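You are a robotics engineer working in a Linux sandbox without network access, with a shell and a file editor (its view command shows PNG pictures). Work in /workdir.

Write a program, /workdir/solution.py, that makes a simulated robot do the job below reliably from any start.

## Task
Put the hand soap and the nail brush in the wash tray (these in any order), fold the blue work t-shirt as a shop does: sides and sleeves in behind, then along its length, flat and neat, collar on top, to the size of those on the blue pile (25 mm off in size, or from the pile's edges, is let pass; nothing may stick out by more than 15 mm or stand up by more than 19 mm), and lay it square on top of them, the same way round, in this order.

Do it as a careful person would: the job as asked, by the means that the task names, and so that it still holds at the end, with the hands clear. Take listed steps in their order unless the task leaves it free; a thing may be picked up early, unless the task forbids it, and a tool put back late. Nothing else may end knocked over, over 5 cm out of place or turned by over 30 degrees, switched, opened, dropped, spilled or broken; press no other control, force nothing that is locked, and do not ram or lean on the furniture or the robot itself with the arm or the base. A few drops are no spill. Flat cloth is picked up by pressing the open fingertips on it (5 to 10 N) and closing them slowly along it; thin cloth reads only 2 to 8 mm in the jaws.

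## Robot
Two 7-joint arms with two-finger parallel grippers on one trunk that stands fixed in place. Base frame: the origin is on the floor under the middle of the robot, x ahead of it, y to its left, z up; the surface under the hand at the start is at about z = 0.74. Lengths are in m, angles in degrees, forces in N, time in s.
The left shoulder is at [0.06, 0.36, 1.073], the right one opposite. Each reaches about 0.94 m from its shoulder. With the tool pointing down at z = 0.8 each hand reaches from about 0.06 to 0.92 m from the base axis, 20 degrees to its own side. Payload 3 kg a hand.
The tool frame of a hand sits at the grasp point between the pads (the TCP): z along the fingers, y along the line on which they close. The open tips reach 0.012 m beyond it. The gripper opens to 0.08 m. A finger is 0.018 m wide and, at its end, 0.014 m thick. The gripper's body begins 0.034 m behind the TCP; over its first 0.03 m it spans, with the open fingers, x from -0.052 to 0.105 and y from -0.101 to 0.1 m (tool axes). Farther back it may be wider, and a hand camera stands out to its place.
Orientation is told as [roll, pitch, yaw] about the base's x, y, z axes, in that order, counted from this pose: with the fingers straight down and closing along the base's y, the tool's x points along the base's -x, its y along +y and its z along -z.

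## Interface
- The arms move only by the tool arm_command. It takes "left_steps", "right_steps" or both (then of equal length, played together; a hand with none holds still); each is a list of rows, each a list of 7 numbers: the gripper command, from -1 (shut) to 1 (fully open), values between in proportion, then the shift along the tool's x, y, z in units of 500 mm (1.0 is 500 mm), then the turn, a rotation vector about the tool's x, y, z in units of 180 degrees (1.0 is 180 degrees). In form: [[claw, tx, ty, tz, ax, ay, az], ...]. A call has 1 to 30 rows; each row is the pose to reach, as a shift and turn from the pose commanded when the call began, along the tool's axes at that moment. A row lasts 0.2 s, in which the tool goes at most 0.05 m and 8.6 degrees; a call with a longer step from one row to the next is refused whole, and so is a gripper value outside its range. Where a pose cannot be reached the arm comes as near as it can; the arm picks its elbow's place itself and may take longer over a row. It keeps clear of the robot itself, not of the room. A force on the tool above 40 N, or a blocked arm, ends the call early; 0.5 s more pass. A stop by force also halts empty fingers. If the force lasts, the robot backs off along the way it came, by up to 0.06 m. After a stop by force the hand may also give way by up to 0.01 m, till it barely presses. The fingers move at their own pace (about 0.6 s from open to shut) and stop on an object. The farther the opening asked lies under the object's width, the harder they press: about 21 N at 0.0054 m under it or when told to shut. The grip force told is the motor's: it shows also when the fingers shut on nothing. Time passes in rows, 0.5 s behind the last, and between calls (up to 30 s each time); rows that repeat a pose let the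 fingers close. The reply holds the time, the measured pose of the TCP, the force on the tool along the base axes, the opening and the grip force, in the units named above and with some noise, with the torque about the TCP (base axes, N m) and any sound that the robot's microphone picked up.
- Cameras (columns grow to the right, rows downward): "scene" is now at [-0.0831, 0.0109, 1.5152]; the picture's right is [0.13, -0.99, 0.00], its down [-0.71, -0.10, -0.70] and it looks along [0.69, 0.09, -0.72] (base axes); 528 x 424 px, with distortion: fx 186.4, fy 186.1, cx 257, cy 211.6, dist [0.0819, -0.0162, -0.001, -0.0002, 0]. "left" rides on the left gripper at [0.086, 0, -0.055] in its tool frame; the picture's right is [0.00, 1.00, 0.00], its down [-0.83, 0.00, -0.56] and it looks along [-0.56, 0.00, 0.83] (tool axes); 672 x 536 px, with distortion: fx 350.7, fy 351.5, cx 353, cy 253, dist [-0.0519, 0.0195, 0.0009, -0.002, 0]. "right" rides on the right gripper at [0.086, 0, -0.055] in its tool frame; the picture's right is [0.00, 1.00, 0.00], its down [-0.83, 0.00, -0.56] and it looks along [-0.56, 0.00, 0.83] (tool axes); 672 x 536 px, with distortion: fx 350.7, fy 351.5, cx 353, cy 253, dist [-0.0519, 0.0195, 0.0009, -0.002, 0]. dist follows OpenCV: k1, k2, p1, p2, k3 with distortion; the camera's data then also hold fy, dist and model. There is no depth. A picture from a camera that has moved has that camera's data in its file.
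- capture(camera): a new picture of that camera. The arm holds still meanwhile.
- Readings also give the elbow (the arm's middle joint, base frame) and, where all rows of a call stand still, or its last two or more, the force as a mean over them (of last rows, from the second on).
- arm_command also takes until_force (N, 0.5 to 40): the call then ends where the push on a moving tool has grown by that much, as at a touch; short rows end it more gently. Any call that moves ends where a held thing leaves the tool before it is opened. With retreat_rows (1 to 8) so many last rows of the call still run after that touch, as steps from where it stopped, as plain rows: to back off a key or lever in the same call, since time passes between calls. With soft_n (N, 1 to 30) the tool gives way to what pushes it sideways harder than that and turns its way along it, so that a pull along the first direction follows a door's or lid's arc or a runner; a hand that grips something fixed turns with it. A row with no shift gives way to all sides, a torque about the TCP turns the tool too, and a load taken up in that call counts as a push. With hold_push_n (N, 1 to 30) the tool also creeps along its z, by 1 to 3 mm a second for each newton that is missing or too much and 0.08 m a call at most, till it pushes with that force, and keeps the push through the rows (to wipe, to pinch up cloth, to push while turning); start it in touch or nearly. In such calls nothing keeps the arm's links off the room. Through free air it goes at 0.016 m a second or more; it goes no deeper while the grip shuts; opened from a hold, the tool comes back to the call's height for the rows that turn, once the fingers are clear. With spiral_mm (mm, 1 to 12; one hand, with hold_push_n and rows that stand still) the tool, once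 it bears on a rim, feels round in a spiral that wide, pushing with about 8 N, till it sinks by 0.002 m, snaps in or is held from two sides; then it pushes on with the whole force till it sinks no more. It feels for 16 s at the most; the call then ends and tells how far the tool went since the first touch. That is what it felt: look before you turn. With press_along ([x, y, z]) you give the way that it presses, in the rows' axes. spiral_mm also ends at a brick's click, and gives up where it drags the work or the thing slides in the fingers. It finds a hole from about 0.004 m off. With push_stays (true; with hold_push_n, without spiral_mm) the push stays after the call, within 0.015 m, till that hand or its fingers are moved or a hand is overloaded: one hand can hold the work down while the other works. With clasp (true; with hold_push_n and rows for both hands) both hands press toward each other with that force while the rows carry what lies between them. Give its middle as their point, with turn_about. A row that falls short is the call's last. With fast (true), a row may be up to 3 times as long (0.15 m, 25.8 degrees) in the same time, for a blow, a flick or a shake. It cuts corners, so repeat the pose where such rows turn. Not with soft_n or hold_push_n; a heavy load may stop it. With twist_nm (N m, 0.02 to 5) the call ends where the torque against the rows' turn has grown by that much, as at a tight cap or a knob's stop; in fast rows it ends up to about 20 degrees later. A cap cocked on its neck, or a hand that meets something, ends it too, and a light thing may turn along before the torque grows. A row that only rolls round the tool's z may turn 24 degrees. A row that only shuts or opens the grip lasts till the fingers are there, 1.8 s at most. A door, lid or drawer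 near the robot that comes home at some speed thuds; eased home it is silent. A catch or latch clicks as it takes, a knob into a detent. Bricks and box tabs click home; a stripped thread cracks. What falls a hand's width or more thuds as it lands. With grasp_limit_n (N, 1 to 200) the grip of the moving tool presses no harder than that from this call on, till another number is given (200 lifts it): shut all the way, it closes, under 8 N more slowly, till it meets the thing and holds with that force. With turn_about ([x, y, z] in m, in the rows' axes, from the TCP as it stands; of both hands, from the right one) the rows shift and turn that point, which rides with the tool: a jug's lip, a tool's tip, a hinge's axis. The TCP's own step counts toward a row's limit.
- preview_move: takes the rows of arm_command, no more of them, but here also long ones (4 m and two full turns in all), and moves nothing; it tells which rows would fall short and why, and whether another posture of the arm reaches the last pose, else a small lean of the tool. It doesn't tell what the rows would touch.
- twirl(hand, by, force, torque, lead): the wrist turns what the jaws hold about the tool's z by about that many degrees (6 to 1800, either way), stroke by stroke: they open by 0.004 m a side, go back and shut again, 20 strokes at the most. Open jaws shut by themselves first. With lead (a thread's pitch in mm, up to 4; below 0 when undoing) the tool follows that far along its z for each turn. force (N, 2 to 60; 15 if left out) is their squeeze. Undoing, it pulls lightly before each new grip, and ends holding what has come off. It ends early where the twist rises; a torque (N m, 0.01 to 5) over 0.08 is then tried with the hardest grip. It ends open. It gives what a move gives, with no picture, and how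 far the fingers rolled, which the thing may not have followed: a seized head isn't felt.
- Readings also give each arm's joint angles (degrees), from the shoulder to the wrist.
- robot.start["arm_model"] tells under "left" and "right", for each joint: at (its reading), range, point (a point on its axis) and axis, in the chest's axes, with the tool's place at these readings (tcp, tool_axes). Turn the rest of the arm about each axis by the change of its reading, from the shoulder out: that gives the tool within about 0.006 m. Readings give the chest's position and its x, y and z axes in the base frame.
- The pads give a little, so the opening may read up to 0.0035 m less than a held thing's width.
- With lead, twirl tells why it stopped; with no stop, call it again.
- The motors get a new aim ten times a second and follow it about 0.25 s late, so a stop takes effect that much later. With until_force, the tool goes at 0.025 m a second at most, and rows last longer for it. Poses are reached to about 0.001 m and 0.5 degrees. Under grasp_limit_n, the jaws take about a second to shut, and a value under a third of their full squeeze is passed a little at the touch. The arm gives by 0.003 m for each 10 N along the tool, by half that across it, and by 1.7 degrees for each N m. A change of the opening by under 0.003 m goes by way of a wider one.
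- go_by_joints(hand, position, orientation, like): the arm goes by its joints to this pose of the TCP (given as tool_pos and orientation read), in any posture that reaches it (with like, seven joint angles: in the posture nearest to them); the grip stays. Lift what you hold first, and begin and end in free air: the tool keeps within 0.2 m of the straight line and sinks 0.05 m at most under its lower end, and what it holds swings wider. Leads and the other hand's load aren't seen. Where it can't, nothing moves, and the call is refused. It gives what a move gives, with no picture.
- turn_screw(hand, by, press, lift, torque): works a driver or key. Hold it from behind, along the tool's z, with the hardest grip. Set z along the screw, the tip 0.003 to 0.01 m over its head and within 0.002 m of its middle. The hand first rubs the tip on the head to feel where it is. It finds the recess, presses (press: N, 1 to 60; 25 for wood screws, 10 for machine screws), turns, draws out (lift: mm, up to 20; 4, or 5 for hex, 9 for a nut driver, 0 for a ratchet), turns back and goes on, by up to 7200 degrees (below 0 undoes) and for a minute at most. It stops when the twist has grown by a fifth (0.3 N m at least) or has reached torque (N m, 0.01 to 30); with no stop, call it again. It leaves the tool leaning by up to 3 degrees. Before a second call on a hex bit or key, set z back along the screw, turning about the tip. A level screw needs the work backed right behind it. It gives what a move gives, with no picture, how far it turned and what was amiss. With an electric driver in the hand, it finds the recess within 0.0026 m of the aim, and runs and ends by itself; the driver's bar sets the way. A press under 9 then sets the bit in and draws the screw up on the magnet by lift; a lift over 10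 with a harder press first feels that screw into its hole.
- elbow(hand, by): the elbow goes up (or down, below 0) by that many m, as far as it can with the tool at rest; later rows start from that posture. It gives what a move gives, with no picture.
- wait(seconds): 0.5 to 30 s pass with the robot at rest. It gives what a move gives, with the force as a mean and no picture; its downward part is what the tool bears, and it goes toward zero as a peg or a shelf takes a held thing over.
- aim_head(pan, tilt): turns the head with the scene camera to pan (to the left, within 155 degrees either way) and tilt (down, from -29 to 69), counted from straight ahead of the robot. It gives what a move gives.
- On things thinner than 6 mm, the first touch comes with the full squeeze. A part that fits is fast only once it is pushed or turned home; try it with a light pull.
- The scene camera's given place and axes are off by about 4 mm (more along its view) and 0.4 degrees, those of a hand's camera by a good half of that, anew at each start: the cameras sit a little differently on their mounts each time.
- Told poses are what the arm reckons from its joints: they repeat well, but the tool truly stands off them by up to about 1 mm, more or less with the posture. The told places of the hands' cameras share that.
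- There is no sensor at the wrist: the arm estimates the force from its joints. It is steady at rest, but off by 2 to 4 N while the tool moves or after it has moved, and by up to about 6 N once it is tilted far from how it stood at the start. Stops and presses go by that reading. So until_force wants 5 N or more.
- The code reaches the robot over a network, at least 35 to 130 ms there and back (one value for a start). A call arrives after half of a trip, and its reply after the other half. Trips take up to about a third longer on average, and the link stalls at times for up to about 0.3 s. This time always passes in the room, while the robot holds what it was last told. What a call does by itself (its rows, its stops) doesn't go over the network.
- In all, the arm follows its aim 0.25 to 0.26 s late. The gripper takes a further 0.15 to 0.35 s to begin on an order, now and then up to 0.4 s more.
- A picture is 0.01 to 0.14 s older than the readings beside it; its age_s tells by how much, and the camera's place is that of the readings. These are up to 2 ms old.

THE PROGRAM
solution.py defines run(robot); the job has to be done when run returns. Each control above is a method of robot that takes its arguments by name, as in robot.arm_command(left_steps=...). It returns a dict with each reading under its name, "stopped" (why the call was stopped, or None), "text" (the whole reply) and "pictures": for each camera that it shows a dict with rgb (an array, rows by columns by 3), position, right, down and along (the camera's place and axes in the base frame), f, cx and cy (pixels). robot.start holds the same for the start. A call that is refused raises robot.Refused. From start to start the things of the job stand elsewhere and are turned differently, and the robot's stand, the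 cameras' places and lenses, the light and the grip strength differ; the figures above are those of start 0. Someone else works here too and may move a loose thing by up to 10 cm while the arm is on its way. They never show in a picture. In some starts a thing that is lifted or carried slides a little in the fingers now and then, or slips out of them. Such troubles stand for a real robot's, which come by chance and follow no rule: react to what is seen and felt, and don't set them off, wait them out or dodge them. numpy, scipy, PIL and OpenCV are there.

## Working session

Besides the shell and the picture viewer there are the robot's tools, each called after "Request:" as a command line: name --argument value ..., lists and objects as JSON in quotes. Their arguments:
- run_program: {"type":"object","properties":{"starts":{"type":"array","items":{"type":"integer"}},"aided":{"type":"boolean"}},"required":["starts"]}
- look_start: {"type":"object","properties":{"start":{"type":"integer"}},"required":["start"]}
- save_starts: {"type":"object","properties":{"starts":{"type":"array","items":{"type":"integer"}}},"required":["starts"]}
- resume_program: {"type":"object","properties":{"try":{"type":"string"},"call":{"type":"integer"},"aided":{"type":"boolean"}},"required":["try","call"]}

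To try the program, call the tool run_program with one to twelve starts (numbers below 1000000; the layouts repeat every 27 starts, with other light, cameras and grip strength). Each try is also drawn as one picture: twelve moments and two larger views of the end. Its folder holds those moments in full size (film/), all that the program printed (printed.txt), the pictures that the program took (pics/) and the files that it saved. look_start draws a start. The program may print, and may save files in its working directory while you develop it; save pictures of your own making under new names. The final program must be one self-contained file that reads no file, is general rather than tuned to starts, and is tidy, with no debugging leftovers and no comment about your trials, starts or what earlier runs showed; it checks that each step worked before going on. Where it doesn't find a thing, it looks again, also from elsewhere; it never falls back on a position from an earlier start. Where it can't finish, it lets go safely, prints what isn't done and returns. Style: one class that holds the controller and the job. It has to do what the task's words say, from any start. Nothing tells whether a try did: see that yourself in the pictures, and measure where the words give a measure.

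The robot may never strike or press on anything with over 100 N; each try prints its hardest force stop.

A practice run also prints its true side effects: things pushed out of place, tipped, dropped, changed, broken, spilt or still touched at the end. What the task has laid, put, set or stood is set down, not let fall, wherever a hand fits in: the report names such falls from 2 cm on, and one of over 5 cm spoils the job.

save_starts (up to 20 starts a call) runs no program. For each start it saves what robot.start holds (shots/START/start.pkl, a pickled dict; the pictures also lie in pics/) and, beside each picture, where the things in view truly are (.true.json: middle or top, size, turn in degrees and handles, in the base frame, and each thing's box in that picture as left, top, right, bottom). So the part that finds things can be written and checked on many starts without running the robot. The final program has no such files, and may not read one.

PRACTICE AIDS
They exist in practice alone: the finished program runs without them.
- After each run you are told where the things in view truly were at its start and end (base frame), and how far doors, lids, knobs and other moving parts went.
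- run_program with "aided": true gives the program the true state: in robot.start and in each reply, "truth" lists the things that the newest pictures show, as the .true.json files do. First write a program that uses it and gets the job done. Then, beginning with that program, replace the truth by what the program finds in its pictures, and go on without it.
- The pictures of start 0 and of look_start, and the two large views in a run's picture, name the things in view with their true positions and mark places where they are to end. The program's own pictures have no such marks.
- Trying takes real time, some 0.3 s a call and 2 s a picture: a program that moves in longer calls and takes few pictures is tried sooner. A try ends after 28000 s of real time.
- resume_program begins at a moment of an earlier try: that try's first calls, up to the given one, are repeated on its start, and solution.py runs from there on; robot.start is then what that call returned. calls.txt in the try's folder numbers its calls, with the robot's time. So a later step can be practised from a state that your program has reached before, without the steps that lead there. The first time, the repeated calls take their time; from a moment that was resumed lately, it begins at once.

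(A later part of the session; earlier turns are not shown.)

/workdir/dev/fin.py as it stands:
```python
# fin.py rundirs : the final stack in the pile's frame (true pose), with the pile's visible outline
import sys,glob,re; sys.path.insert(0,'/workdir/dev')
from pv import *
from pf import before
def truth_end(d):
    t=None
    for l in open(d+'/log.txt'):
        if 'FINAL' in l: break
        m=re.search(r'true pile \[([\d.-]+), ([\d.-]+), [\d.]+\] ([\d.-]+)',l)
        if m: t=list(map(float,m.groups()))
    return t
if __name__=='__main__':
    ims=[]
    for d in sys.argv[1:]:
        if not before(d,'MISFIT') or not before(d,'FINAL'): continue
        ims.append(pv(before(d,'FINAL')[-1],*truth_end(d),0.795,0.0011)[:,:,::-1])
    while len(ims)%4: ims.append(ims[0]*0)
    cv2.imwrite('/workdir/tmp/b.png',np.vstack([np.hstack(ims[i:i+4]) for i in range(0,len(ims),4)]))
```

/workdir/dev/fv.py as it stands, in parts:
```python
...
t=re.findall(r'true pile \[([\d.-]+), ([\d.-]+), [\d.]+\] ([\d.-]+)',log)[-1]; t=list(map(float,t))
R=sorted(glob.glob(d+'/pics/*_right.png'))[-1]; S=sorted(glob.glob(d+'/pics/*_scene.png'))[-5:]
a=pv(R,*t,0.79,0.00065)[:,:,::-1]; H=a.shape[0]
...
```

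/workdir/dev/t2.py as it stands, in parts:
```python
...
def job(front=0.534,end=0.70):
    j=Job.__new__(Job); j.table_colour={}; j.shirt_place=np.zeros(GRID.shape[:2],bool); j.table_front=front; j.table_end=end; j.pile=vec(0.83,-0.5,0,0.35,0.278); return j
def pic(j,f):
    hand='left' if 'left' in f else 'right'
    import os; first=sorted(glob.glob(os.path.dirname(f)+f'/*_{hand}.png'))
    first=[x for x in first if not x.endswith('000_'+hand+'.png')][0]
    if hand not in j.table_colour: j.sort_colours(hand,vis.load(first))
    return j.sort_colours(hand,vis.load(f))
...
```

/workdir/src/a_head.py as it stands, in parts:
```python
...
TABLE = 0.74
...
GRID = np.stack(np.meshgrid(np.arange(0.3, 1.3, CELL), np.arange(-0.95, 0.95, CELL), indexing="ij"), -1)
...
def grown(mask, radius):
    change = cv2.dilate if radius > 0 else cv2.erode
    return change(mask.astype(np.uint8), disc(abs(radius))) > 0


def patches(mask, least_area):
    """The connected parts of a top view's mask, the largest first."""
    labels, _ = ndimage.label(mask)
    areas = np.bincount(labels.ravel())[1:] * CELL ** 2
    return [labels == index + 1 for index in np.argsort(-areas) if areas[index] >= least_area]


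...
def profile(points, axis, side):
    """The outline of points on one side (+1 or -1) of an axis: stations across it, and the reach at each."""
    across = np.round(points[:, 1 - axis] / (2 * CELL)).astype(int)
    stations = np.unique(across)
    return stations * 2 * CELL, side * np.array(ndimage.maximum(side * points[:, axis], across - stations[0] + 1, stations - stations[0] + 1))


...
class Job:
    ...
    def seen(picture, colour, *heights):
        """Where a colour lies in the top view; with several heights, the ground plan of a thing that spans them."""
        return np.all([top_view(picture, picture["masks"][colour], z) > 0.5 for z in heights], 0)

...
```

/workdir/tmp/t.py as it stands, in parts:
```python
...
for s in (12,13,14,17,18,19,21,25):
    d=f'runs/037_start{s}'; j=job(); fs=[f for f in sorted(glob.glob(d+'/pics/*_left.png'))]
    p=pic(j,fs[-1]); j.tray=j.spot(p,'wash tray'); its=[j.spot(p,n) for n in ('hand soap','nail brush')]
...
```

```bash
cd /workdir; cat src/b_tray.py src/z_run.py
```

```text
    # ---- the soap and the nail brush ----

    def aside(self, hand):
        """The way that takes the other hand out of this one's way."""
        other = HANDS[hand == "left"]
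        return {other: [pose((0.5, SHOULDER[other][1] * 1.45), 1.08, self.aim[other][3])]}

    def lies_in_tray(self, item):
        corners = np.array([from_frame(item, a * item[3] / 2, b * item[4] / 2) for a in (-1, 1) for b in (-1, 1)])
        return (np.abs(in_frame(corners, self.tray)) < self.tray[3:] / 2 - 0.001).all()

    def pick(self, hand, name, item, off_centre):
        """Look at the item from close by and grip it across its width. Tells whether it is held."""
        for _ in range(3):
            yaw = nearest_turn(item[2], -90 if hand == "left" else 90, 180)
            self.travel({hand: [pose(item, TABLE + 0.13, yaw)], **self.aside(hand)}, gaps={hand: WIDE})
            before, item = item, self.spot(self.look(hand), name)
            if item is None:
                return False
            if np.linalg.norm(item[:2] - before[:2]) < 0.03:
                break
        width = max(item[4], THINGS[name][2])
        grasp = pose(from_frame(item, off_centre, 0), TABLE + 0.018, nearest_turn(item[2], yaw, 180))
        if spare_reach(hand, grasp) < 0:
            return False
        self.travel({hand: [shifted(grasp, z=0.06), shifted(grasp, z=0.03)]}, gaps={hand: min(width + 0.018, WIDE)})
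        self.move({hand: [grasp]}, until_force=8)
        if self.aim[hand][2] > grasp[2] + 0.007:
            return False
        self.grip({hand: 0}, rows=6)
        if abs(self.opening(hand) - width) > 0.009:
            self.grip({hand: min(width + 0.018, WIDE)})
            return False
        return True

    def carry(self, hand, way, floor):
        """Carry the held item just over the things on the table and set it down. Tells whether it got there."""
        width, start = self.opening(hand), self.aim[hand]
        lifted = start[2] + 0.04
        path = [shifted(start, z=0.04)] + [pose(xy, lifted, yaw) for xy, yaw in way]
        down = shifted(path[-1], z=floor - TABLE - 0.04)
        if not self.move({hand: path + [shifted(down, z=0.02)]}, speed=0.18) or self.opening(hand) < width - 0.01:
            if self.opening(hand) < 0.01:
                return False
            down = pose(self.aim[hand], start[2], self.aim[hand][3])
        self.move({hand: [shifted(down, z=-0.006)]}, until_force=6)
        if self.aim[hand][2] > down[2] + 0.01 and floor > TABLE and self.opening(hand) > 0.01:
            self.move({hand: [pose(self.aim[hand], lifted, self.aim[hand][3]), pose(*way[-2][:1], lifted, way[-2][1])]}, speed=0.15)
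            self.move({hand: [pose(self.aim[hand], start[2] - 0.006, self.aim[hand][3])]}, until_force=6)
        self.grip({hand: min(width + 0.014, WIDE)}, rows=4)
        return True

    def handover_place(self, picture):
        """The freest place near the table's front that both hands reach."""
        taken = ~self.seen(picture, "clear", TABLE) | (GRID[..., 0] < self.table_front)
        for colour in ("blue", "green", "wood", "yellow"):
            taken |= grown(grown(self.seen(picture, colour, TABLE + 0.015), -0.004), 0.004)
        room = ndimage.distance_transform_edt(~taken)
        for hand in HANDS:
            room[np.linalg.norm(GRID - SHOULDER[hand][:2], axis=-1) > 0.76] = 0
        return GRID[np.unravel_index(room.argmax(), room.shape)]

    def stow(self, name, item, slot):
        """Put an item in the tray, slot from its middle; the right hand passes on what the left cannot reach."""
        for attempt in range(8):
            if self.lies_in_tray(item):
                return
            hand = "left" if spare_reach("left", pose(item, TABLE + 0.018)) > 0.012 else "right"
            if hand == "right":
                place = self.handover_place(self.survey({"right": -0.15, "left": 0.45})[0])
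                way, floor = [(place, 90)], TABLE
            else:
                lane, yaw = self.table_front + 0.055, self.tray[2] - 90
                way = [((lane, item[1]), yaw), ((lane, self.tray[1] - 0.15), yaw), (from_frame(self.tray, slot, 0), yaw)]
                floor = TABLE + 0.004
            arrived = self.pick(hand, name, item, (0, 0, 0.012, -0.012)[attempt % 4]) and self.carry(hand, way, floor)
            here = self.aim[hand]
            self.travel({hand: [shifted(here, z=0.08), pose(here, TABLE + 0.26, here[3])]})
            picture = self.look(hand)
            item = self.find(name, [picture])
            if hand == "left" and arrived:
                self.tray = self.tray_home = self.find("wash tray", [picture])
        if not self.lies_in_tray(item):
            raise RuntimeError(f"the {name} could not be put in the tray")

    def fill_tray(self, pictures):
        slots = {"hand soap": 0.029, "nail brush": -0.036}
        items = {name: self.find(name, pictures) for name in slots}
        for name in sorted(slots, key=lambda name: -items[name][1]):
            self.stow(name, items[name], slots[name])

    # ---- sliding the tray and the pile ----

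    @staticmethod
    def stroke(hand, box, goal, side, lean, off_centre):
        """The poses that push a box toward its goal, at side degrees from its heading; off centre, it turns too."""
        frame = vec(*box[:2], box[2] + side)
        depth, goal_depth = (box[3], goal[3]) if side == 0 else (box[4], goal[4])
        length = (goal[:2] - box[:2]) @ unit(goal[2] + side)
        turn = -np.degrees(off_centre * length / TURN_RADIUS ** 2)
        length /= np.cos(np.radians(goal[2] - box[2] - turn / 2))
        yaw = frame[2] if hand == "right" else nearest_turn(frame[2], -45, 180)
        path = []
        for part in (0, 0, 0.3, 0.7, 1):
            now = vec(*frame[:2] + part * length * unit(frame[2] + part * turn / 2), frame[2] + part * turn)
            behind = (goal_depth / 2 if path else depth / 2 + 0.02) + FINGER / 2 + lean * 0.0002
            path.append(pose(from_frame(now, -behind, off_centre), TABLE + 0.0155, yaw + part * turn, lean * unit(now[2])))
        return path

    def shove(self, hand, box, goal, side, lean=0, speed=0.1):
        """Push a box along the table with two open fingertips, low on its side. Tells about where it got to."""
        room = max((box[4] if side == 0 else box[3]) / 2 - 0.055, 0)
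        length = max((goal[:2] - box[:2]) @ unit(goal[2] + side), 0.005)
        wanted = np.clip(-np.radians(goal[2] - box[2]) / length * TURN_RADIUS ** 2, -room, room)
        strokes = [self.stroke(hand, box, goal, side, lean, off_centre)
                   for off_centre in sorted([wanted, *np.linspace(-room, room, 13)], key=lambda option: abs(option - wanted))]
        start, *path = max(strokes, key=lambda path: min(0.004, *(spare_reach(hand, place) for place in path)))
        self.travel({hand: [shifted(start, z=0.12), shifted(start, z=0.03)], **self.aside(hand)}, gaps={hand: WIDE})
        if self.move({hand: [start]}, until_force=8):
            self.move({hand: path}, speed=speed)
        end = self.aim[hand]
        clear = shifted(end, -0.015 * unit(box[2] + side), 0.004)
        self.travel({hand: [clear, shifted(clear, z=0.08)]})
        return from_frame(end[[0, 1, 3]], *in_frame(box[:2], path[0][[0, 1, 3]]))

    def slide_tray(self, y):
        """Push the tray along the table's front, till its middle is at y."""
        goal = vec(self.tray_home[0], y, *self.tray_home[2:])
        for _ in range(3):
            if abs(y - self.tray[1]) < 0.012:
                return
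            self.shove("left", self.tray, goal, 90 * np.sign(y - self.tray[1]))
            self.travel({"left": [pose((self.tray[0] - 0.06, y), TABLE + 0.26, -45)]})
            self.tray = self.find("wash tray", [self.look("left")])
        if abs(y - self.tray[1]) > 0.025:
            raise RuntimeError("the wash tray does not slide")

    def return_tray(self):
        self.slide_tray(self.tray_home[1])
        self.fill_tray([self.look("left")])

    def look_over(self, xy):
        self.raise_hands({"right": (np.clip(xy[0] - 0.2, 0.42, 0.58), xy[1])})
        return self.look("right")

    def view_pile(self, xy):
        self.pile = self.find(self.pile_name, [self.look_over(xy)])

    def drag_pile(self, xy):
        """Draw the pile toward xy by pressing on its top. Tells about where it got to."""
        way = xy - self.pile[:2]
        yaw = np.clip(nearest_turn(heading_of(-way), 45), -100, 190)        # the fingers trail
        press = tips_at("right", from_frame(self.pile, -0.02, 0), PILE_TOP - 0.007, yaw, lean=12)
        self.travel({"right": [shifted(press, z=0.09), shifted(press, z=0.015)], **self.aside("right")}, gaps={"right": WIDE})
        idle = self.state["right_force"][2]
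        if self.move({"right": [press]}, speed=0.02):
            missing = DRAG_PRESS - (self.state["right_force"][2] - idle)
            press = shifted(press, z=-np.clip(missing * PILE_GIVE, -0.002, 0.005))
            self.move({"right": [press, shifted(press, way * (1 + 0.003 / np.linalg.norm(way)))]}, speed=0.05)
        self.travel({"right": [shifted(self.aim["right"], z=0.07)]})
        return self.pile[:2] + self.aim["right"][:2] - press[:2]

    def fetch_pile(self):
        """Bring the pile to where both hands reach over it: draw it near, then push it in from the side, turning it."""
        self.view_pile(self.pile)
        self.pile_home = self.pile
        goal = vec(*WORK_PLACE, *self.pile[3:])
        for _ in range(5):
            turn = max(goal[2] - self.pile[2], 5)
            run_up = goal[:2] - np.radians(turn) * TURN_RADIUS ** 2 / 0.115 * unit(goal[2] + 90 - turn / 2)
            if np.linalg.norm(run_up - self.pile[:2]) < 0.03:
                break
            self.view_pile(self.drag_pile(run_up))
        for _ in range(3):
            self.view_pile(self.shove("right", self.pile, goal, 90))
            if min(spare_reach(hand, place) for key in self.way_onto_pile() for hand, place in key.items()) > 0.003:
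                return
            goal[:2] = self.pile[:2] + max(0.02, -in_frame(self.pile[:2], goal)[1]) * unit(goal[2] + 90)
        raise RuntimeError("the pile does not slide")

    def return_pile(self):
        """Push the pile back to its place, with the fingers leaning clear of the shirt on it."""
        home = self.pile_home
        for count in range(8):
            ahead, left = -in_frame(self.pile[:2], home)
            slack = 0.012 if count < 2 else 0.022
            if -slack < left < 0.028 and ahead < slack:
                return
            side = 0 if -max(slack, ahead / 4) < left < max(0.028, ahead / 4) else 90 * np.sign(left)
            self.view_pile(self.shove("right", self.pile, home, side, lean=14 if side else 10, speed=0.06))
        if np.linalg.norm(self.pile[:2] - home[:2]) > 0.04:
            raise RuntimeError("the pile does not slide back")


def run(robot):
    Job(robot).work()
```

```bash
cd /workdir; cat src/c_spread.py src/d_fold.py
```

```text
    # ---- spreading the shirt ----

    def find_shirt(self, y, *heights):
        """The shirt's outline in the top view, and the picture that shows it."""
        for view in (y, y + 0.1, y - 0.1):
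            self.raise_hands({"left": (0.55, view), "right": (0.55, view - 0.65)})
            picture = self.look("left")
            mask = self.shirt_in(picture, *heights)
            if mask is not None:
                return mask, picture
        raise RuntimeError("the shirt is not to be seen")

    @staticmethod
    def chest_print(mask, picture, z):
        """The points of the white name on the shirt's chest."""
        red, inner = top_view(picture, picture["rgb"][..., 0], z), grown(mask, -0.012)
        green = top_view(picture, picture["rgb"][..., 1], z)
        ink = inner & (red > 2 * np.median(red[inner])) & (green > 1.5 * np.median(green[inner]))
        words = patches(grown(grown(ink, 0.01), -0.008), 0.0015)
        return GRID[words[0] & ink] if words else np.empty((0, 2))

    @staticmethod
    def corner_near(mask, xy, radius):
        """A place to pinch just inside the outline's sharpest corner near xy, or None."""
        cover = cv2.filter2D(mask.astype(np.float32), -1, disc(0.022) / disc(0.022).sum())
        distance = np.linalg.norm(GRID - xy, axis=-1)
        score = np.where(mask & (distance < radius), cover + 2 * distance, np.inf)
        tip = np.unravel_index(score.argmin(), score.shape)
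        if not score[tip] < 0.6:
            return None
        inward = GRID[mask & (np.linalg.norm(GRID - GRID[tip], axis=-1) < 0.025)].mean(0) - GRID[tip]
        return GRID[tip] + 0.016 * inward / np.linalg.norm(inward)

    def take_sleeve(self, heap):
        """Nip the flap that lies on top of the heap, no deeper than it takes to catch it."""
        xy = from_frame(heap, *SLEEVE_ON_HEAP)
        for z in TABLE + SLEEVE_HEIGHT - vec(0, 0.009, 0.018, 0.027):
            nip = reaching("right", xy, z, heap[2] + SLEEVE_YAW)
            self.travel({"right": [shifted(nip, z=0.06), nip]}, gaps={"right": 0.05})
            self.grip({"right": 0}, rows=1)
            self.move({"right": [shifted(nip, (0, -0.03), 0.04)]})
            if self.opening("right") > ONE_PLY:
                return
        raise RuntimeError("the sleeve could not be taken")

    def take_hem_corner(self, xy):
        for _ in range(3):
            self.travel({"left": [pose(xy + (0, 0.03), TABLE + 0.14)]}, gaps={"left": WIDE})
            mask = grown(grown(self.seen(self.look("left"), "blue", CLOTH + 0.006), -0.002), 0.002)
            corner = self.corner_near(mask, xy, 0.05)
            if corner is not None and self.pinch({"left": tips_at("left", corner, CLOTH, 0)}, 0.056, tries=1):
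                return
        raise RuntimeError("the hem's corner could not be taken")

    def take_from_heap(self):
        """Take one side of the shirt: the sleeve's end in the right hand, the hem's corner in the left."""
        points = GRID[self.find_shirt(0.15, CLOTH, TABLE + 0.03)[0]]
        axis = np.linalg.eigh(np.cov(points.T))[1][:, 1]
        axis *= -np.sign((((points - points.mean(0)) @ axis) ** 3).mean())     # toward the broad end
        heap = vec(*points.mean(0), heading_of(axis))
        corner = from_frame(heap, *HEM_ON_HEAP)
        self.travel({"left": [pose(corner + (-0.05, 0.2), TABLE + 0.2)],
                     "right": [pose(heap[:2] + (-0.03, -0.1), TABLE + 0.2, heap[2] + SLEEVE_YAW)]})
        self.take_sleeve(heap)
        self.travel({"right": [pose(from_frame(heap, -0.14, 0), TABLE + 0.15, 180)], "left": [pose(corner + (0, 0.03), TABLE + 0.14)]})
        self.take_hem_corner(corner)

    def take_far_side(self, mask):
        """Take the two far corners of a shirt that lies spread, but not smooth."""
        spots = {}
        for hand, way, yaw in (("left", 45, 0), ("right", -25, 180)):
            points = GRID[mask & (np.linalg.norm(GRID - SHOULDER[hand][:2], axis=-1) < 0.87)]
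            tip = points[(points @ unit(way)).argmax()]
            spots[hand] = tips_at(hand, points[np.linalg.norm(points - tip, axis=1) < 0.04].mean(0), PRESSED, yaw)
        self.travel({hand: [shifted(spot, z=0.15)] for hand, spot in spots.items()})
        if not self.pinch(spots, 0.056):
            raise RuntimeError("the shirt's far side could not be taken")

    def holding(self):
        if min(self.opening(hand) for hand in HANDS) < ONE_PLY:
            raise RuntimeError("the shirt slipped from a hand")

    def lead(self, places, yaws, **options):
        """Move the cloth in both hands through places: for each a pair of (xy, z)."""
        self.sweep([{hand: reaching(hand, *place[side], yaws[side]) for side, hand in enumerate(HANDS)} for place in places], **options)

    def sweep(self, keys, **options):
        """Move the cloth in both hands through pairs of poses."""
        self.travel({hand: [key[hand] for key in keys] for hand in HANDS}, **options)
        self.holding()

    def let_go(self, gap, ways):
        """Open both hands and draw them off the cloth, each along its way."""
        self.grip(dict.fromkeys(HANDS, gap), rows=1)
        self.move({hand: [shifted(self.aim[hand], way[:2], way[2]), shifted(self.aim[hand], way[:2], 0.09)] for hand, way in zip(HANDS, ways)})

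    def tension(self):
        """How hard the cloth between the hands pulls on them."""
        line = self.aim["left"][:3] - self.aim["right"][:3]
        return (vec(*self.state["right_force"]) - self.state["left_force"]) @ line / np.linalg.norm(line) / 2

    def lay_open(self):
        """Let the shirt hang from its side, then draw it over the table's front edge, so that it lies smooth, face up."""
        span, edge, slant, yaws = 0.525, self.table_front, 0.19, (0, 180)
        left = max(-0.13, self.pile[1] + 0.27) + span

        def hang(x, y, z, dip=0.0):
            return ((x, y), z + dip / 2), ((x, y - np.sqrt(span ** 2 - dip ** 2)), z - dip / 2)

        self.lead([(((0.7, 0.25), 1.0), ((0.7, -0.15), 1.1)), hang(0.55, 0.36, 1.33, -0.06)], yaws)
        # With the sleeve held low, the collar falls free of the body.
        self.lead([hang(edge - 0.09, left - slant, 1.2), hang(edge - 0.09, left - slant, 1.08, 0.215)], yaws, rest=3)
        self.lead([hang(edge - 0.075, left - slant, TABLE + 0.25, -0.01)], yaws)
        places = []
        for drawn, slope, rest in DRAW:
            ends = [(edge, CLOTH + 0.004) + (drawn + extra) * unit(slope) for extra in (-0.007, 0.007)]
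            places.append([((x, y - rest), z) for (x, z), y in zip(ends, (left, left - span))])
        self.lead(places, yaws)
        self.let_go(0.04, [(0, 0.04, 0.01), (0, -0.04, 0.01)])

    def shoulder_point(self, mask, picture, frame):
        """Where the far side's fold line meets the shoulder, and how much is tucked under there; the frame heads up the shirt."""
        name = in_frame(self.chest_print(mask, picture, CLOTH), frame)
        if len(name) < 30:
            return None, np.inf
        end = np.percentile(name[:, 1], 99.5)
        line = end - HALF_PRINT + FOLDED_WIDTH / 2
        top = np.interp(line, *profile(in_frame(GRID[mask], frame), 0, 1))
        return from_frame(frame, top, line), np.median(name[name[:, 1] > end - 0.05, 0]) + SHOULDER_FROM_PRINT - top

    def side_fold_line(self, mask, picture):
        """The ends, at hem and shoulder, of the line on which the far side folds in, and the shoulder's tuck; None unless the shirt lies open, face up."""
        mask = mask & (GRID[..., 0] > self.table_front + 0.005)
        (ys, far), (xs, left) = profile(GRID[mask], 0, 1), profile(GRID[mask], 1, 1)
        seam = (ys < ys[-1] - 0.08) & (ys > ys[-1] - 0.3)
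        hem = xs < np.median(far[ys > ys[-1] - 0.3]) - 0.04
        if min(seam.sum(), hem.sum()) < 30:
            return None
        (seam_slope, seam_x), (hem_slope, hem_y) = fit_line(ys[seam], far[seam]), fit_line(xs[hem], left[hem])
        y = (hem_y + hem_slope * seam_x) / (1 - hem_slope * seam_slope)
        corner = vec(seam_x + seam_slope * y, y, heading_of((-seam_slope, -1)))     # heading up the side seam
        shoulder, tucked = self.shoulder_point(mask, picture, corner)
        if tucked > 0.05 or abs(seam_slope + hem_slope) > 0.3 or np.abs(in_frame(shoulder, corner) + (tucked, 0) - SHOULDER_FROM_CORNER).max() > 0.04:
            return None
        return corner[:2] + (HALF_HEM - FOLDED_WIDTH / 2) * unit(heading_of((-1, -hem_slope))), shoulder, tucked

    def spread_shirt(self):
        self.take_from_heap()
        for _ in range(3):
            self.lay_open()
            mask, picture = self.find_shirt(0.15, CLOTH)
            line = self.side_fold_line(mask, picture)
            if line is not None:
                return line
            self.take_far_side(mask)
        raise RuntimeError("the shirt does not lie open")

    # ---- folding ----

    def take_fold_end(self, hand, xy, yaw):
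        spot = tips_at(hand, xy, PRESSED - 0.001, yaw)
        self.travel({hand: [shifted(spot, z=0.12)]})
        if not self.pinch({hand: spot}, least=TWO_PLY):
            raise RuntimeError("the side fold could not be pinched")

    def take_fold_line(self, hem, shoulder, tucked):
        """Pinch the far fold line at the hem, pull on it till the shoulder has rolled out, and pinch that. Tells the length held."""
        heading = heading_of(hem - shoulder)
        grasp = hem - HEM_INSET * unit(heading)
        self.travel({"right": [pose((0.55, shoulder[1] + 0.05), 1.2)]})
        self.take_fold_end("left", grasp, heading - 180)
        for _ in range(2):
            pull = min(2 * tucked + 0.03, self.tray[1] - 0.13 - grasp[1])
            if tucked < 0.011 or pull < 0.02:
                break
            grasp = grasp + pull * unit(heading)
            self.travel({"left": [tips_at("left", grasp, CLOTH + 0.008, heading - 180)]}, speed=0.12)
            picture = self.look("right")
            shoulder, tucked = self.shoulder_point(self.shirt_in(picture, CLOTH), picture, vec(*grasp, heading - 180))
            if shoulder is None:
                raise RuntimeError("the shoulder is not to be seen")
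        self.take_fold_end("right", shoulder + SHOULDER_INSET * unit(heading), heading)
        return FOLD_LINE - tucked

    def fold_sides(self, span):
        """Lift the shirt by the far fold line, lay the near side down backward, then the middle over both sides."""
        width, yaws = FOLDED_WIDTH, (-90, 90)

        def at(ahead, height, skew=0.0, middle=0.25, slack=0.0):
            return [((self.table_front + ahead + side * skew, middle + side * (span - slack) / 2), TABLE + height) for side in (1, -1)]

        middle = (self.aim["left"][1] + self.aim["right"][1]) / 2
        self.lead([at(0.21, 0.2, middle=(middle + 0.25) / 2, slack=0.012), at(0.24, 0.51, 0.012, 0.26)], yaws, rest=2)
        span += np.clip((TAUT - self.tension()) * STRETCH, -0.03, 0.01)
        self.lead([at(0.145, 0.4, 0.012, 0.268)], yaws)
        span += np.clip((TAUT - self.tension()) * STRETCH, -0.008, 0.006)
        self.lead([at(0.005, width + 0.017, 0.012, 0.268), at(-0.025, width - 0.007, 0.012, 0.268)], yaws, speed=0.15)
        self.lead([at(0.03, width - 0.027, middle=0.262), at(width - 0.08, 0.072), at(width - 0.005, 0.022, slack=0.004)], yaws, speed=0.15)
        self.let_go(0.04, [(0.02, 0, 0.025)] * 2)

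    def measure_strip(self):
        """The shirt with its sides in: [x, y between the collar's peaks, heading toward them, length, width]."""
        mask = self.find_shirt(0.2, CLOTH + 0.004)[0]
        self.shirt_place, points = grown(mask, 0.01), GRID[mask]
        ys, far = profile(points, 0, 1)
        near = profile(points, 0, -1)[1]
        body = (ys > ys[0] + 0.07) & (ys < ys[-1] - 0.05)
        slope, offset = fit_line(ys[body], (far + near)[body] / 2)
        axis = vec(offset, 0, heading_of((-slope, -1)))
        local = in_frame(points, axis)
        collar, hem = local[np.abs(local[:, 1]) < 0.1, 0].max(), local[np.abs(local[:, 1]) < 0.1, 0].min()
        fold = local[np.abs(local[:, 0] - collar + FOLDED_LENGTH) < 0.02, 1]
        if len(fold) == 0 or abs(np.ptp(fold) - FOLDED_WIDTH) > 0.045 or collar - hem < FOLD_LINE:
            raise RuntimeError("the sides do not lie folded in")
        return vec(*from_frame(axis, collar, (fold.max() + fold.min()) / 2), axis[2], collar - hem, np.ptp(fold))

    @staticmethod
    def across(middle, z, heading, pitches):
        """Both hands' poses on a fold that lies across a heading. They pitch about it, and swing its ends ahead no more than their reach asks."""
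        poses = {}
        for hand, side, pitch in zip(HANDS, (1, -1), pitches):
            pinched = Rotation.from_euler("zx", (-90 * side, -CROSS_LEAN[hand] * side), degrees=True)
            turns = [Rotation.from_euler("yz", (-pitch, heading - swing * side), degrees=True) * pinched for swing in range(0, 30, 2)]
            options = [vec(*middle + side * (HALF_SPAN + 0.002) * unit(heading + 90), z, *angles_of(turn, heading - 90 * side)) for turn in turns]
            poses[hand] = max(options, key=lambda option: min(spare_reach(hand, option), 0.008))
        return poses

    def lift_by_cross_fold(self, strip):
        """Pinch the cross fold on both sides and lift it, so that the two halves hang back to back."""
        fold, left = from_frame(strip, -FOLDED_LENGTH, 0), HALF_SPAN * unit(strip[2] + 90)
        spots = {"left": tips_at("left", fold + left, PRESSED, strip[2] - 90, CROSS_LEAN["left"]),
                 "right": tips_at("right", fold - left, PRESSED - 0.001, strip[2] + 90, CROSS_LEAN["right"])}
        self.travel({"left": [pose((0.7, fold[1] + 0.2), 1.05, -90), shifted(spots["left"], (0, 0.05), 0.15)],
                     "right": [pose((0.55, -0.25), 1.0), shifted(spots["right"], (0, -0.25), 0.12)]})
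        self.straighten(HANDS)
        self.travel({hand: [shifted(spot, z=0.07)] for hand, spot in spots.items()})
        if not self.pinch(spots, least=FOUR_PLY):
            raise RuntimeError("the cross fold could not be pinched")
        self.shirt_place[:] = False
        self.sweep([self.across(fold + (0, -0.04), 0.87, -87, (15, -15)), self.across(fold + (0, -0.15), 1.03, -75, (15, -10)),
                    self.across(vec(0.725, -0.065), 1.15, -45, (20, -8))])

    def way_onto_pile(self):
        """The poses that lay the hanging shirt on the pile, the collar first, and draw it smooth toward the near edge."""
        return [self.across(from_frame(self.pile, ahead - PILE_BEHIND, LAY_LEFT), PILE_TOP + height, self.pile[2], pitches) for ahead, height, pitches in LAY]

    def lay_on_pile(self):
        above, *way = self.way_onto_pile()
        self.sweep([self.across(vec(0.745, -0.17), 1.16, -5, (42, 18)), above], rest=3)
        self.pile_name = "pile with the shirt"
        self.sweep(way, speed=0.14)
        self.let_go(0.026, [-axes_of(self.aim[hand])[:, 2] * (0.045, 0.045, 0.022) for hand in HANDS])

    def misfit(self, picture):
        """How far the stack's edges (left, right, fold, collar) are from where the pile's are, and how far any bit sticks out of the straight ones."""
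        mask = ndimage.binary_fill_holes(self.seen(picture, "blue", PILE_TOP + 0.012)) & covered_by(self.pile, 0.15)
        local = in_frame(GRID[patches(grown(grown(mask, -0.002), 0.002), 0)[0]], self.pile)
        offsets, bulges = [], []
        for axis, side, edge in ((1, 1, PILE_WIDTH / 2), (1, -1, PILE_WIDTH / 2), (0, -1, PILE_BEHIND), (0, 1, PILE_AHEAD - 0.015)):
            stations, reach = profile(local, axis, side)
            usual = np.median(side * reach[np.abs(stations - stations.mean()) < 0.4 * np.ptp(stations)])
            offsets.append(usual - edge)
            bulges.append((side * reach).max() - usual)
        return vec(*offsets), vec(*bulges[:3])

    def relief(self, pictures):
        """The cells of the stack's top, and for each the height at which the pictures agree best on its weave."""
        cells = GRID[covered_by(self.pile, 0.03)]
        cells = np.stack(np.meshgrid(*(np.arange(low, high, CELL) for low, high in zip(cells.min(0), cells.max(0))), indexing="ij"), -1)
        layers = []
        for picture in pictures:
            grey = np.log(picture["rgb"].astype(np.float32).mean(2) + 5)
            weave = blurred(grey, 0.9) - blurred(grey, 4)
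            shown = ndimage.binary_erosion(ndimage.binary_fill_holes(picture["masks"]["blue"]), iterations=2)
            layers.append(np.dstack([shown * weave / np.sqrt(blurred(weave ** 2, 5) + 1e-4), shown]).astype(np.float32))
        heights, scores = np.arange(PILE_TOP - 0.01, PILE_TOP + 0.07, 0.001), []
        for z in heights:
            cast = [cv2.remap(layer, *project(picture, np.dstack([cells, np.full(cells.shape[:2], z)])), cv2.INTER_LINEAR)
                    for layer, picture in zip(layers, pictures)]
            pairs = list(permutations(cast, 2))
            alike, strength = sum(a[..., 0] * b[..., 0] for a, b in pairs), sum((a[..., 0] * b[..., 1]) ** 2 for a, b in pairs)
            scores.append(blurred(alike, 3.5) / (blurred(strength, 3.5) + 0.3))
        best = np.max(scores, 0)
        sure = grown(best > 0.6 * np.percentile(best, 85), -0.004)
        return cells[sure], heights[np.argmax(scores, 0)][sure]

    def side_by_side(self):
        """Three pictures of the stack, from places across its width."""
        pictures = []
        for left in (0.075, 0, -0.075):
            self.travel({"right": [reaching("right", from_frame(self.pile, -0.1, left), 1.14, self.pile[2])]})
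            pictures.append(self.look("right"))
        return pictures

    def check_stack(self):
        self.travel({"left": [pose((0.5, 0.1), 1.0, -45)], "right": [pose((0.45, self.pile[1] - 0.1), 1.05, 60)]})
        self.raise_hands({"right": (0.45, self.pile[1] - 0.05)})
        pictures = self.side_by_side()
        offsets, bulges = self.misfit(pictures[1])
        heights = self.relief(pictures)[1]
        measures = vec(np.abs(offsets).max(), bulges.max(), np.percentile(heights, 99.7) - np.median(heights))
        report = "its edges are within {:.0f} mm of the pile's, it sticks out by {:.0f} mm and stands up by {:.0f} mm".format(*1000 * measures)
        if (measures > LET_PASS).any():
            raise RuntimeError(report)
        print(f"The shirt lies on the pile: {report}.")

    # ---- the job ----

    def put_down(self):
        """Lift what is still held clear of the table's edge, lower it onto the table and let go."""
        held = [hand for hand in HANDS if self.gap[hand] == 0 and self.opening(hand) > ONE_PLY]
        for hand in set(HANDS) - set(held):
            self.move({hand: [shifted(self.aim[hand], z=0.1), pose((0.5, 1.45 * SHOULDER[hand][1]), 1.1, self.aim[hand][3])]}, gaps={hand: WIDE})
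        if held:
            way = {hand: [reaching(hand, (x, y + 0.12 * np.sign(SHOULDER[hand][1]) * (len(held) - 1)), z, self.aim[hand][3])
                          for x, y, z in ((0.55, 0.05, 1.45), (0.72, 0.05, 1.45), (0.72, 0.1, TABLE + 0.06))] for hand in held}
            self.move(way)
            self.move({hand: [shifted(self.aim[hand], z=-0.045)] for hand in held}, until_force=6)
            self.grip(dict.fromkeys(held, WIDE), rows=1)

    def stand_clear(self):
        self.raise_hands({hand: (0.55, SHOULDER[hand][1]) for hand in HANDS})

    def attempt(self, step, undone):
        """Run a step; where it fails, let go safely and tell what is not done."""
        try:
            step()
            return True
        except (RuntimeError, self.robot.Refused) as trouble:
            print(f"Not done: {undone} ({trouble}).")
            self.put_down()
            return False

    def fold_and_stack(self):
        self.slide_tray(min(self.table_end - 0.04, 0.68))
        self.fold_sides(self.take_fold_line(*self.spread_shirt()))
        strip = self.measure_strip()
        self.fetch_pile()
        self.lift_by_cross_fold(strip)
        self.lay_on_pile()
        self.check_stack()

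    def work(self):
        if self.attempt(lambda: self.fill_tray(self.take_stock()), "the tray is not filled and the shirt is not folded"):
            self.attempt(self.fold_and_stack, "the shirt does not lie neatly folded on the pile")
            self.attempt(self.return_pile, "the pile is not back in its place")
            self.attempt(self.return_tray, "the tray is not back in its place with both things in it")
        self.attempt(self.stand_clear, "the hands are not clear")
```

```bash
cd /workdir; cat dev/r19.py; echo ------; cat dev/full.py; echo ------; cat dev/t2.py dev/pf.py dev/rl.py; ls runs | tail -30
```

```text
class V(Full):
    def unwind(self, hand, position):
        super().unwind(hand, position); self.calls += 1
    def shoulder_point(self, mask, picture, frame):
        r = super().shoulder_point(mask, picture, frame); note("   TUCK", r); print("tuck", round(r[1], 3), end=" "); return r
    def measure_strip(self):
        r = Job.measure_strip(self); note("   STRIP", r); print("strip", r[3:])
        return r
    def side_by_side(self):
        r = super().side_by_side(); note("   SIDES", self.pile); return r
    def top(self):
        t = self.robot.capture(camera="scene")["truth"]; t = t["things"] if isinstance(t, dict) else t; self.calls += 1
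        note(f"#{self.calls} pic scene")
        return [round(1000 * (x["top_z"] - 0.779)) for x in t if "own_corners" in x]
    def check_stack(self):
        try: super().check_stack()
        except RuntimeError as e: print("OFF", e)
        tops = [self.top()]
        press = (8, 14)[self.n % 2]
        for along, left, yaw in ((0.11, 0.095, 0), (-0.14, 0.09, 90), (-0.14, -0.09, 90), (0.08, -0.105, 0)):
            spot = pose(from_frame(self.pile, along, left), PILE_TOP + 0.022, self.pile[2] + yaw)
            self.travel({"right": [shifted(spot, z=0.07), shifted(spot, z=0.04)]}, gaps={"right": 0.02})
            self.move({"right": [shifted(spot, z=-0.006)]}, until_force=press); z = self.aim["right"][2]
            self.travel({"right": [shifted(spot, z=0.07)]})
            tops.append((round(1000 * (z - TIP - PILE_TOP)), *self.top()))
        print("pats", press, *tops)
        self.raise_hands({"right": (0.45, self.pile[1] - 0.05)})
        p = self.side_by_side(); h = self.relief(p)[1]; print("after", round(1000 * (np.percentile(h, 99.7) - np.median(h))), self.top())


def run(robot):
    global FOLDED_WIDTH, HALF_SPAN, LAY
    j = V(robot); j.n = n = int(round(robot.start["left_tool_pos"][0] * 1e4) + round(robot.start["right_tool_pos"][1] * 1e4))
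    FOLDED_WIDTH, HALF_SPAN = ((0.258, 0.067), (0.252, 0.067), (0.258, 0.063))[n // 2 % 3]
    note("VARIANT", FOLDED_WIDTH, HALF_SPAN); print("variant", FOLDED_WIDTH, HALF_SPAN, end=" ")
    j.work()
------


class Full(Dev):
    def holding(self):
        self.snap("scene")
        super().holding()

    def side_fold_line(self, mask, picture):
        r = super().side_fold_line(mask, picture); note("   FOLDLINE", r)
        return r

    def measure_strip(self):
        r = super().measure_strip(); note("   STRIP", r); print("strip", r)
        return r

    def tension(self):
        r = super().tension(); note("   TENSION", r)
        return r

    def misfit(self, picture):
        r = super().misfit(picture); note("   MISFIT", r); print("misfit", *(1000 * np.concatenate(r)).round().astype(int))
        return r

    def attempt(self, step, undone):
        def wrapped():
            try:
                step()
            except Exception as e:
                note(traceback.format_exc()); self.snap("scene")
                raise RuntimeError(str(e))
        return super().attempt(wrapped, undone)

    def inspect(self):
        self.look_over(self.pile); note("   FINAL"); self.snap("scene")
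        for dx in (-0.13, -0.06, 0.01):
            self.travel({"right": [reaching("right", self.pile[:2] + (dx, -0.02), 1.08, 90, lean=vec(0, -14))]})
            self.snap("right"); note("   STEREO")


------
import sys,glob,json; sys.path.insert(0,'/workdir/dev'); import vis
src=''.join(open(f).read() for f in sorted(glob.glob('/workdir/src/[a-y]_*.py'))); exec(src)
np.set_printoptions(suppress=True,precision=3,linewidth=200)
def job(front=0.534,end=0.70):
    j=Job.__new__(Job); j.table_colour={}; j.shirt_place=np.zeros(GRID.shape[:2],bool); j.table_front=front; j.table_end=end; j.pile=vec(0.83,-0.5,0,0.35,0.278); return j
def pic(j,f):
    hand='left' if 'left' in f else 'right'
    import os; first=sorted(glob.glob(os.path.dirname(f)+f'/*_{hand}.png'))
    first=[x for x in first if not x.endswith('000_'+hand+'.png')][0]
    if hand not in j.table_colour: j.sort_colours(hand,vis.load(first))
    return j.sort_colours(hand,vis.load(f))
if __name__=='__main__':
    for f in '013_start17/pics/065_left.png 013_start0/pics/080_left.png 013_start11/pics/081_left.png 013_start15/pics/081_left.png 013_start25/pics/065_left.png 013_start3/pics/080_left.png'.split():
        j=job(); print(f,j.side_fold_line(j.shirt_in(pic(j,'/workdir/runs/'+f),CLOTH)))
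    j=job(); j.pile=vec(0.631,-0.347,18.4,0.348,0.275); print(j.misfit(pic(j,'/workdir/runs/028_start17/pics/121_right.png')))
    j=job(); j.pile=vec(0.631,-0.347,18.4,0.348,0.275); print(j.misfit(pic(j,'/workdir/runs/028_start17/pics/094_right.png')))
    print(j.spot(pic(j,'/workdir/runs/028_start17/pics/121_right.png'),'pile'))
# pf.py MARK [offset] rundirs... : the picture taken last before each MARK line in log.txt (offset pictures later)
import sys,glob,os
def before(d,mark,off=0):
    pics=[f for f in sorted(glob.glob(d+'/pics/*.png')) if not os.path.basename(f).startswith('000_')]
    k=-1; out=[]
    for l in open(d+'/log.txt'):
        if l.startswith('#') and ' pic ' in l: k+=1
        if mark in l and 0<=k+off<len(pics): out.append(pics[k+off])
    return out
if __name__=='__main__':
    for d in sys.argv[3:]: print(*before(d,sys.argv[1],int(sys.argv[2])))
import sys,glob,re,time; sys.path.insert(0,'/workdir/dev')
from t2 import *
from pf import before
from fin import truth_end
def relief(pictures, frame, heights, R=0.0015, win=0.006, only='blue'):
    local=np.stack(np.meshgrid(np.arange(0.2,-0.22,-R),np.arange(0.19,-0.19,-R),indexing='ij'),-1)
    cells=frame[:2]+local@np.stack([unit(frame[2]),unit(frame[2]+90)])
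    layers=[]
    for p in pictures:
        g=np.log(p['rgb'].astype(np.float32).mean(2)+5); g=cv2.GaussianBlur(g,(0,0),0.7)-cv2.GaussianBlur(g,(0,0),4)
        g/=np.sqrt(cv2.GaussianBlur(g*g,(0,0),5)+1e-4)
        ok=cv2.erode(ndimage.binary_fill_holes(p['masks'][only]).astype(np.uint8),np.ones((5,5)))
        layers.append(np.dstack([g*ok,ok]).astype(np.float32))
    score=[]
    for z in heights:
        P=np.dstack([cells,np.full(cells.shape[:2],z)])
        w=[cv2.remap(l,*project(p,P),cv2.INTER_LINEAR) for l,p in zip(layers,pictures)]
        s=sum(w[a][...,0]*w[b][...,0] for a in range(len(w)) for b in range(a))
        e=sum((w[a][...,0]*w[b][...,1])**2+(w[b][...,0]*w[a][...,1])**2 for a in range(len(w)) for b in range(a))/2
        score.append(cv2.GaussianBlur(s,(0,0),win/R)/(cv2.GaussianBlur(e,(0,0),win/R)+0.15))
    score=np.array(score)
    return heights[score.argmax(0)],score.max(0),local
if __name__=='__main__':
    ims=[]
    for d in sys.argv[1:]:
        j=job(); ps=[pic(j,f) for f in before(d,'STEREO')[:3]]; fr=vec(*truth_end(d))
        t0=time.time(); H,S,local=relief(ps,fr,np.arange(0.77,0.85,0.0015)); t0=time.time()-t0
        Ht,St,_=relief(ps,fr,np.arange(0.72,0.76,0.001),R=0.0015,win=0.012,only='table'); bias=np.median(Ht[St>0.5])-0.74
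        good=cv2.erode((S>0.45).astype(np.uint8),np.ones((5,5)))>0
        h=(H[good]-0.779-bias*0.85)*1000
        top=re.findall(r"'top_z': ([\d.]+)",open(d+'/log.txt').read())[-1:]
        print(d[5:],'bias',round(bias*1000,1),'area',round(good.sum()*0.0015**2,3),'pct',np.percentile(h,(50,99,99.8)).round(),'true',[round((float(x)-0.779)*1000) for x in top],round(t0,1))
        v=cv2.applyColorMap(np.clip((H-0.779-bias*0.85)*1000*255/56,0,255).astype(np.uint8),cv2.COLORMAP_TURBO); v[~good]=255
        cv2.putText(v,d[5:],(4,14),0,0.45,(0,0,0),1,cv2.LINE_AA); ims.append(v)
    while len(ims)%6: ims.append(ims[0]*0)
    cv2.imwrite('/workdir/tmp/c.png',np.vstack([np.hstack(ims[i:i+6]) for i in range(0,len(ims),6)]))
037_start18
037_start19
037_start20
037_start21
037_start22
037_start25
038_start0
038_start1
038_start10
038_start11
038_start2
038_start3
038_start4
038_start5
038_start6
038_start7
038_start8
038_start9
039_start104
039_start105
039_start106
039_start107
039_start108
039_start111
039_start114
039_start117
039_start120
039_start123
039_start126
039_start127
```

```bash
cd /workdir; cat > dev/tf.py <<'EOF'
import sys,glob,os; sys.path.insert(0,'/workdir/dev')
from t2 import *
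for d in sys.argv[1:]:
    fs=[f for f in sorted(glob.glob(d+'/pics/*_left.png')) if not os.path.basename(f).startswith('000_')]
    fr=[f for f in sorted(glob.glob(d+'/pics/*_right.png')) if not os.path.basename(f).startswith('000_')]
    if not fs: continue
    j=job(); out=[]
    for f in (fs[0],fr[0]):
        p=pic(j,f)
        table = patches(grown(grown(j.seen(p, "table", TABLE), -0.01), 0.01), 0.05)
        if not table: out.append(None); continue
        out.append((round(np.percentile(profile(GRID[table[0]], 0, -1)[1], 30) - 0.002,3), round(np.percentile(profile(GRID[table[0]], 1, 1)[1], 70),3)))
    print(d[5:],os.path.basename(fs[0]),np.round(p['position'],2),*out)
EOF
python dev/tf.py runs/039_* runs/038_* runs/037_*; ls runs/039_start108/pics | head
```

```text
039_start104 002_left.png [ 0.46 -0.4   1.3 ] (np.float64(0.534), np.float64(0.69)) (np.float64(0.538), np.float64(0.287))
039_start105 002_left.png [ 0.46 -0.4   1.3 ] (np.float64(0.536), np.float64(0.702)) (np.float64(0.53), np.float64(0.283))
039_start106 002_left.png [ 0.46 -0.4   1.3 ] (np.float64(0.536), np.float64(0.796)) (np.float64(0.532), np.float64(0.286))
039_start107 002_left.png [ 0.46 -0.4   1.3 ] (np.float64(0.53), np.float64(0.7)) (np.float64(0.536), np.float64(0.288))
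039_start108 002_left.png [ 0.46 -0.4   1.3 ] (np.float64(0.44), np.float64(0.7)) (np.float64(0.532), np.float64(0.286))
039_start111 002_left.png [ 0.46 -0.4   1.3 ] (np.float64(0.532), np.float64(0.69)) (np.float64(0.53), np.float64(0.282))
039_start114 002_left.png [ 0.46 -0.4   1.3 ] (np.float64(0.532), np.float64(0.694)) (np.float64(0.53), np.float64(0.282))
039_start117 002_left.png [ 0.46 -0.4   1.3 ] (np.float64(0.526), np.float64(0.696)) (np.float64(0.532), np.float64(0.286))
039_start120 002_left.png [ 0.46 -0.4   1.3 ] (np.float64(0.532), np.float64(0.696)) (np.float64(0.536), np.float64(0.284))
039_start123 002_left.png [ 0.46 -0.4   1.3 ] (np.float64(0.534), np.float64(0.7)) (np.float64(0.532), np.float64(0.287))
039_start126 002_left.png [ 0.46 -0.4   1.3 ] (np.float64(0.534), np.float64(0.696)) (np.float64(0.532), np.float64(0.282))
039_start127 002_left.png [ 0.46 -0.4   1.3 ] (np.float64(0.528), np.float64(0.69)) (np.float64(0.532), np.float64(0.28))
038_start0 002_left.png [ 0.46 -0.4   1.3 ] (np.float64(0.536), np.float64(0.704)) (np.float64(0.534), np.float64(0.286))
038_start1 002_left.png [ 0.46 -0.4   1.3 ] (np.float64(0.532), np.float64(0.696)) (np.float64(0.528), np.float64(0.281))
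038_start10 002_left.png [ 0.46 -0.4   1.3 ] (np.float64(0.53), np.float64(0.7)) (np.float64(0.532), np.float64(0.282))
038_start11 002_left.png [ 0.46 -0.4   1.3 ] (np.float64(0.534), np.float64(0.7)) (np.float64(0.53), np.float64(0.268))
038_start2 002_left.png [ 0.46 -0.4   1.3 ] (np.float64(0.528), np.float64(0.704)) (np.float64(0.532), np.float64(0.284))
038_start3 002_left.png [ 0.47 -0.4   1.3 ] (np.float64(0.534), np.float64(0.698)) (np.float64(0.536), np.float64(0.284))
038_start4 002_left.png [ 0.46 -0.4   1.3 ] (np.float64(0.53), np.float64(0.7)) (np.float64(0.53), np.float64(0.282))
038_start5 002_left.png [ 0.46 -0.4   1.3 ] (np.float64(0.532), np.float64(0.704)) (np.float64(0.534), np.float64(0.285))
038_start6 002_left.png [ 0.46 -0.4   1.3 ] (np.float64(0.532), np.float64(0.694)) (np.float64(0.534), np.float64(0.282))
038_start7 002_left.png [ 0.46 -0.4   1.3 ] (np.float64(0.536), np.float64(0.688)) (np.float64(0.528), np.float64(0.268))
038_start8 002_left.png [ 0.46 -0.4   1.3 ] (np.float64(0.53), np.float64(0.706)) (np.float64(0.532), np.float64(0.285))
038_start9 002_left.png [ 0.46 -0.4   1.3 ] (np.float64(0.528), np.float64(0.696)) (np.float64(0.53), np.float64(0.284))
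037_start12 002_left.png [ 0.46 -0.4   1.3 ] (np.float64(0.534), np.float64(0.702)) (np.float64(0.536), np.float64(0.288))
037_start13 002_left.png [ 0.46 -0.4   1.3 ] (np.float64(0.534), np.float64(0.692)) (np.float64(0.53), np.float64(0.269))
037_start14 002_left.png [ 0.46 -0.4   1.3 ] (np.float64(0.534), np.float64(0.7)) (np.float64(0.534), np.float64(0.286))
037_start15 002_left.png [ 0.47 -0.4   1.3 ] (np.float64(0.53), np.float64(0.696)) (np.float64(0.53), np.float64(0.284))
037_start16 002_left.png [ 0.46 -0.4   1.3 ] (np.float64(0.536), np.float64(0.698)) (np.float64(0.53), np.float64(0.283))
037_start17 002_left.png [ 0.46 -0.4   1.3 ] (np.float64(0.534), np.float64(0.695)) (np.float64(0.532), np.float64(0.284))
037_start18 002_left.png [ 0.47 -0.4   1.3 ] (np.float64(0.53), np.float64(0.696)) (np.float64(0.53), np.float64(0.282))
037_start19 002_left.png [ 0.46 -0.4   1.3 ] (np.float64(0.528), np.float64(0.706)) (np.float64(0.532), np.float64(0.282))
037_start20 002_left.png [ 0.46 -0.4   1.3 ] (np.float64(0.534), np.float64(0.696)) (np.float64(0.53), np.float64(0.282))
037_start21 002_left.png [ 0.46 -0.4   1.3 ] (np.float64(0.532), np.float64(0.698)) (np.float64(0.532), np.float64(0.283))
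037_start22 002_left.png [ 0.46 -0.4   1.3 ] (np.float64(0.534), np.float64(0.698)) (np.float64(0.532), np.float64(0.287))
037_start25 002_left.png [ 0.46 -0.4   1.3 ] (np.float64(0.534), np.float64(0.806)) (np.float64(0.534), np.float64(0.286))
000_left.json
000_left.png
000_right.json
000_right.png
000_scene.json
000_scene.png
002_left.json
002_left.png
003_right.json
003_right.png
```

```bash
cd /workdir; cat > tmp/x.py <<'EOF'
import sys; sys.path.insert(0,'dev')
from t2 import *
ims=[]
for d in ('039_start108','039_start106','037_start25'):
    j=job(); p=pic(j,f'runs/{d}/pics/002_left.png'); im=p['rgb'][...,::-1].copy(); m=im.copy(); m[p['masks']['table']]=(0,0,255)
    ims.append(np.vstack([im[:380],m[:380]]))
cv2.imwrite('tmp/a.png',np.hstack(ims))
EOF
python tmp/x.py
```

```text
(no output)
```

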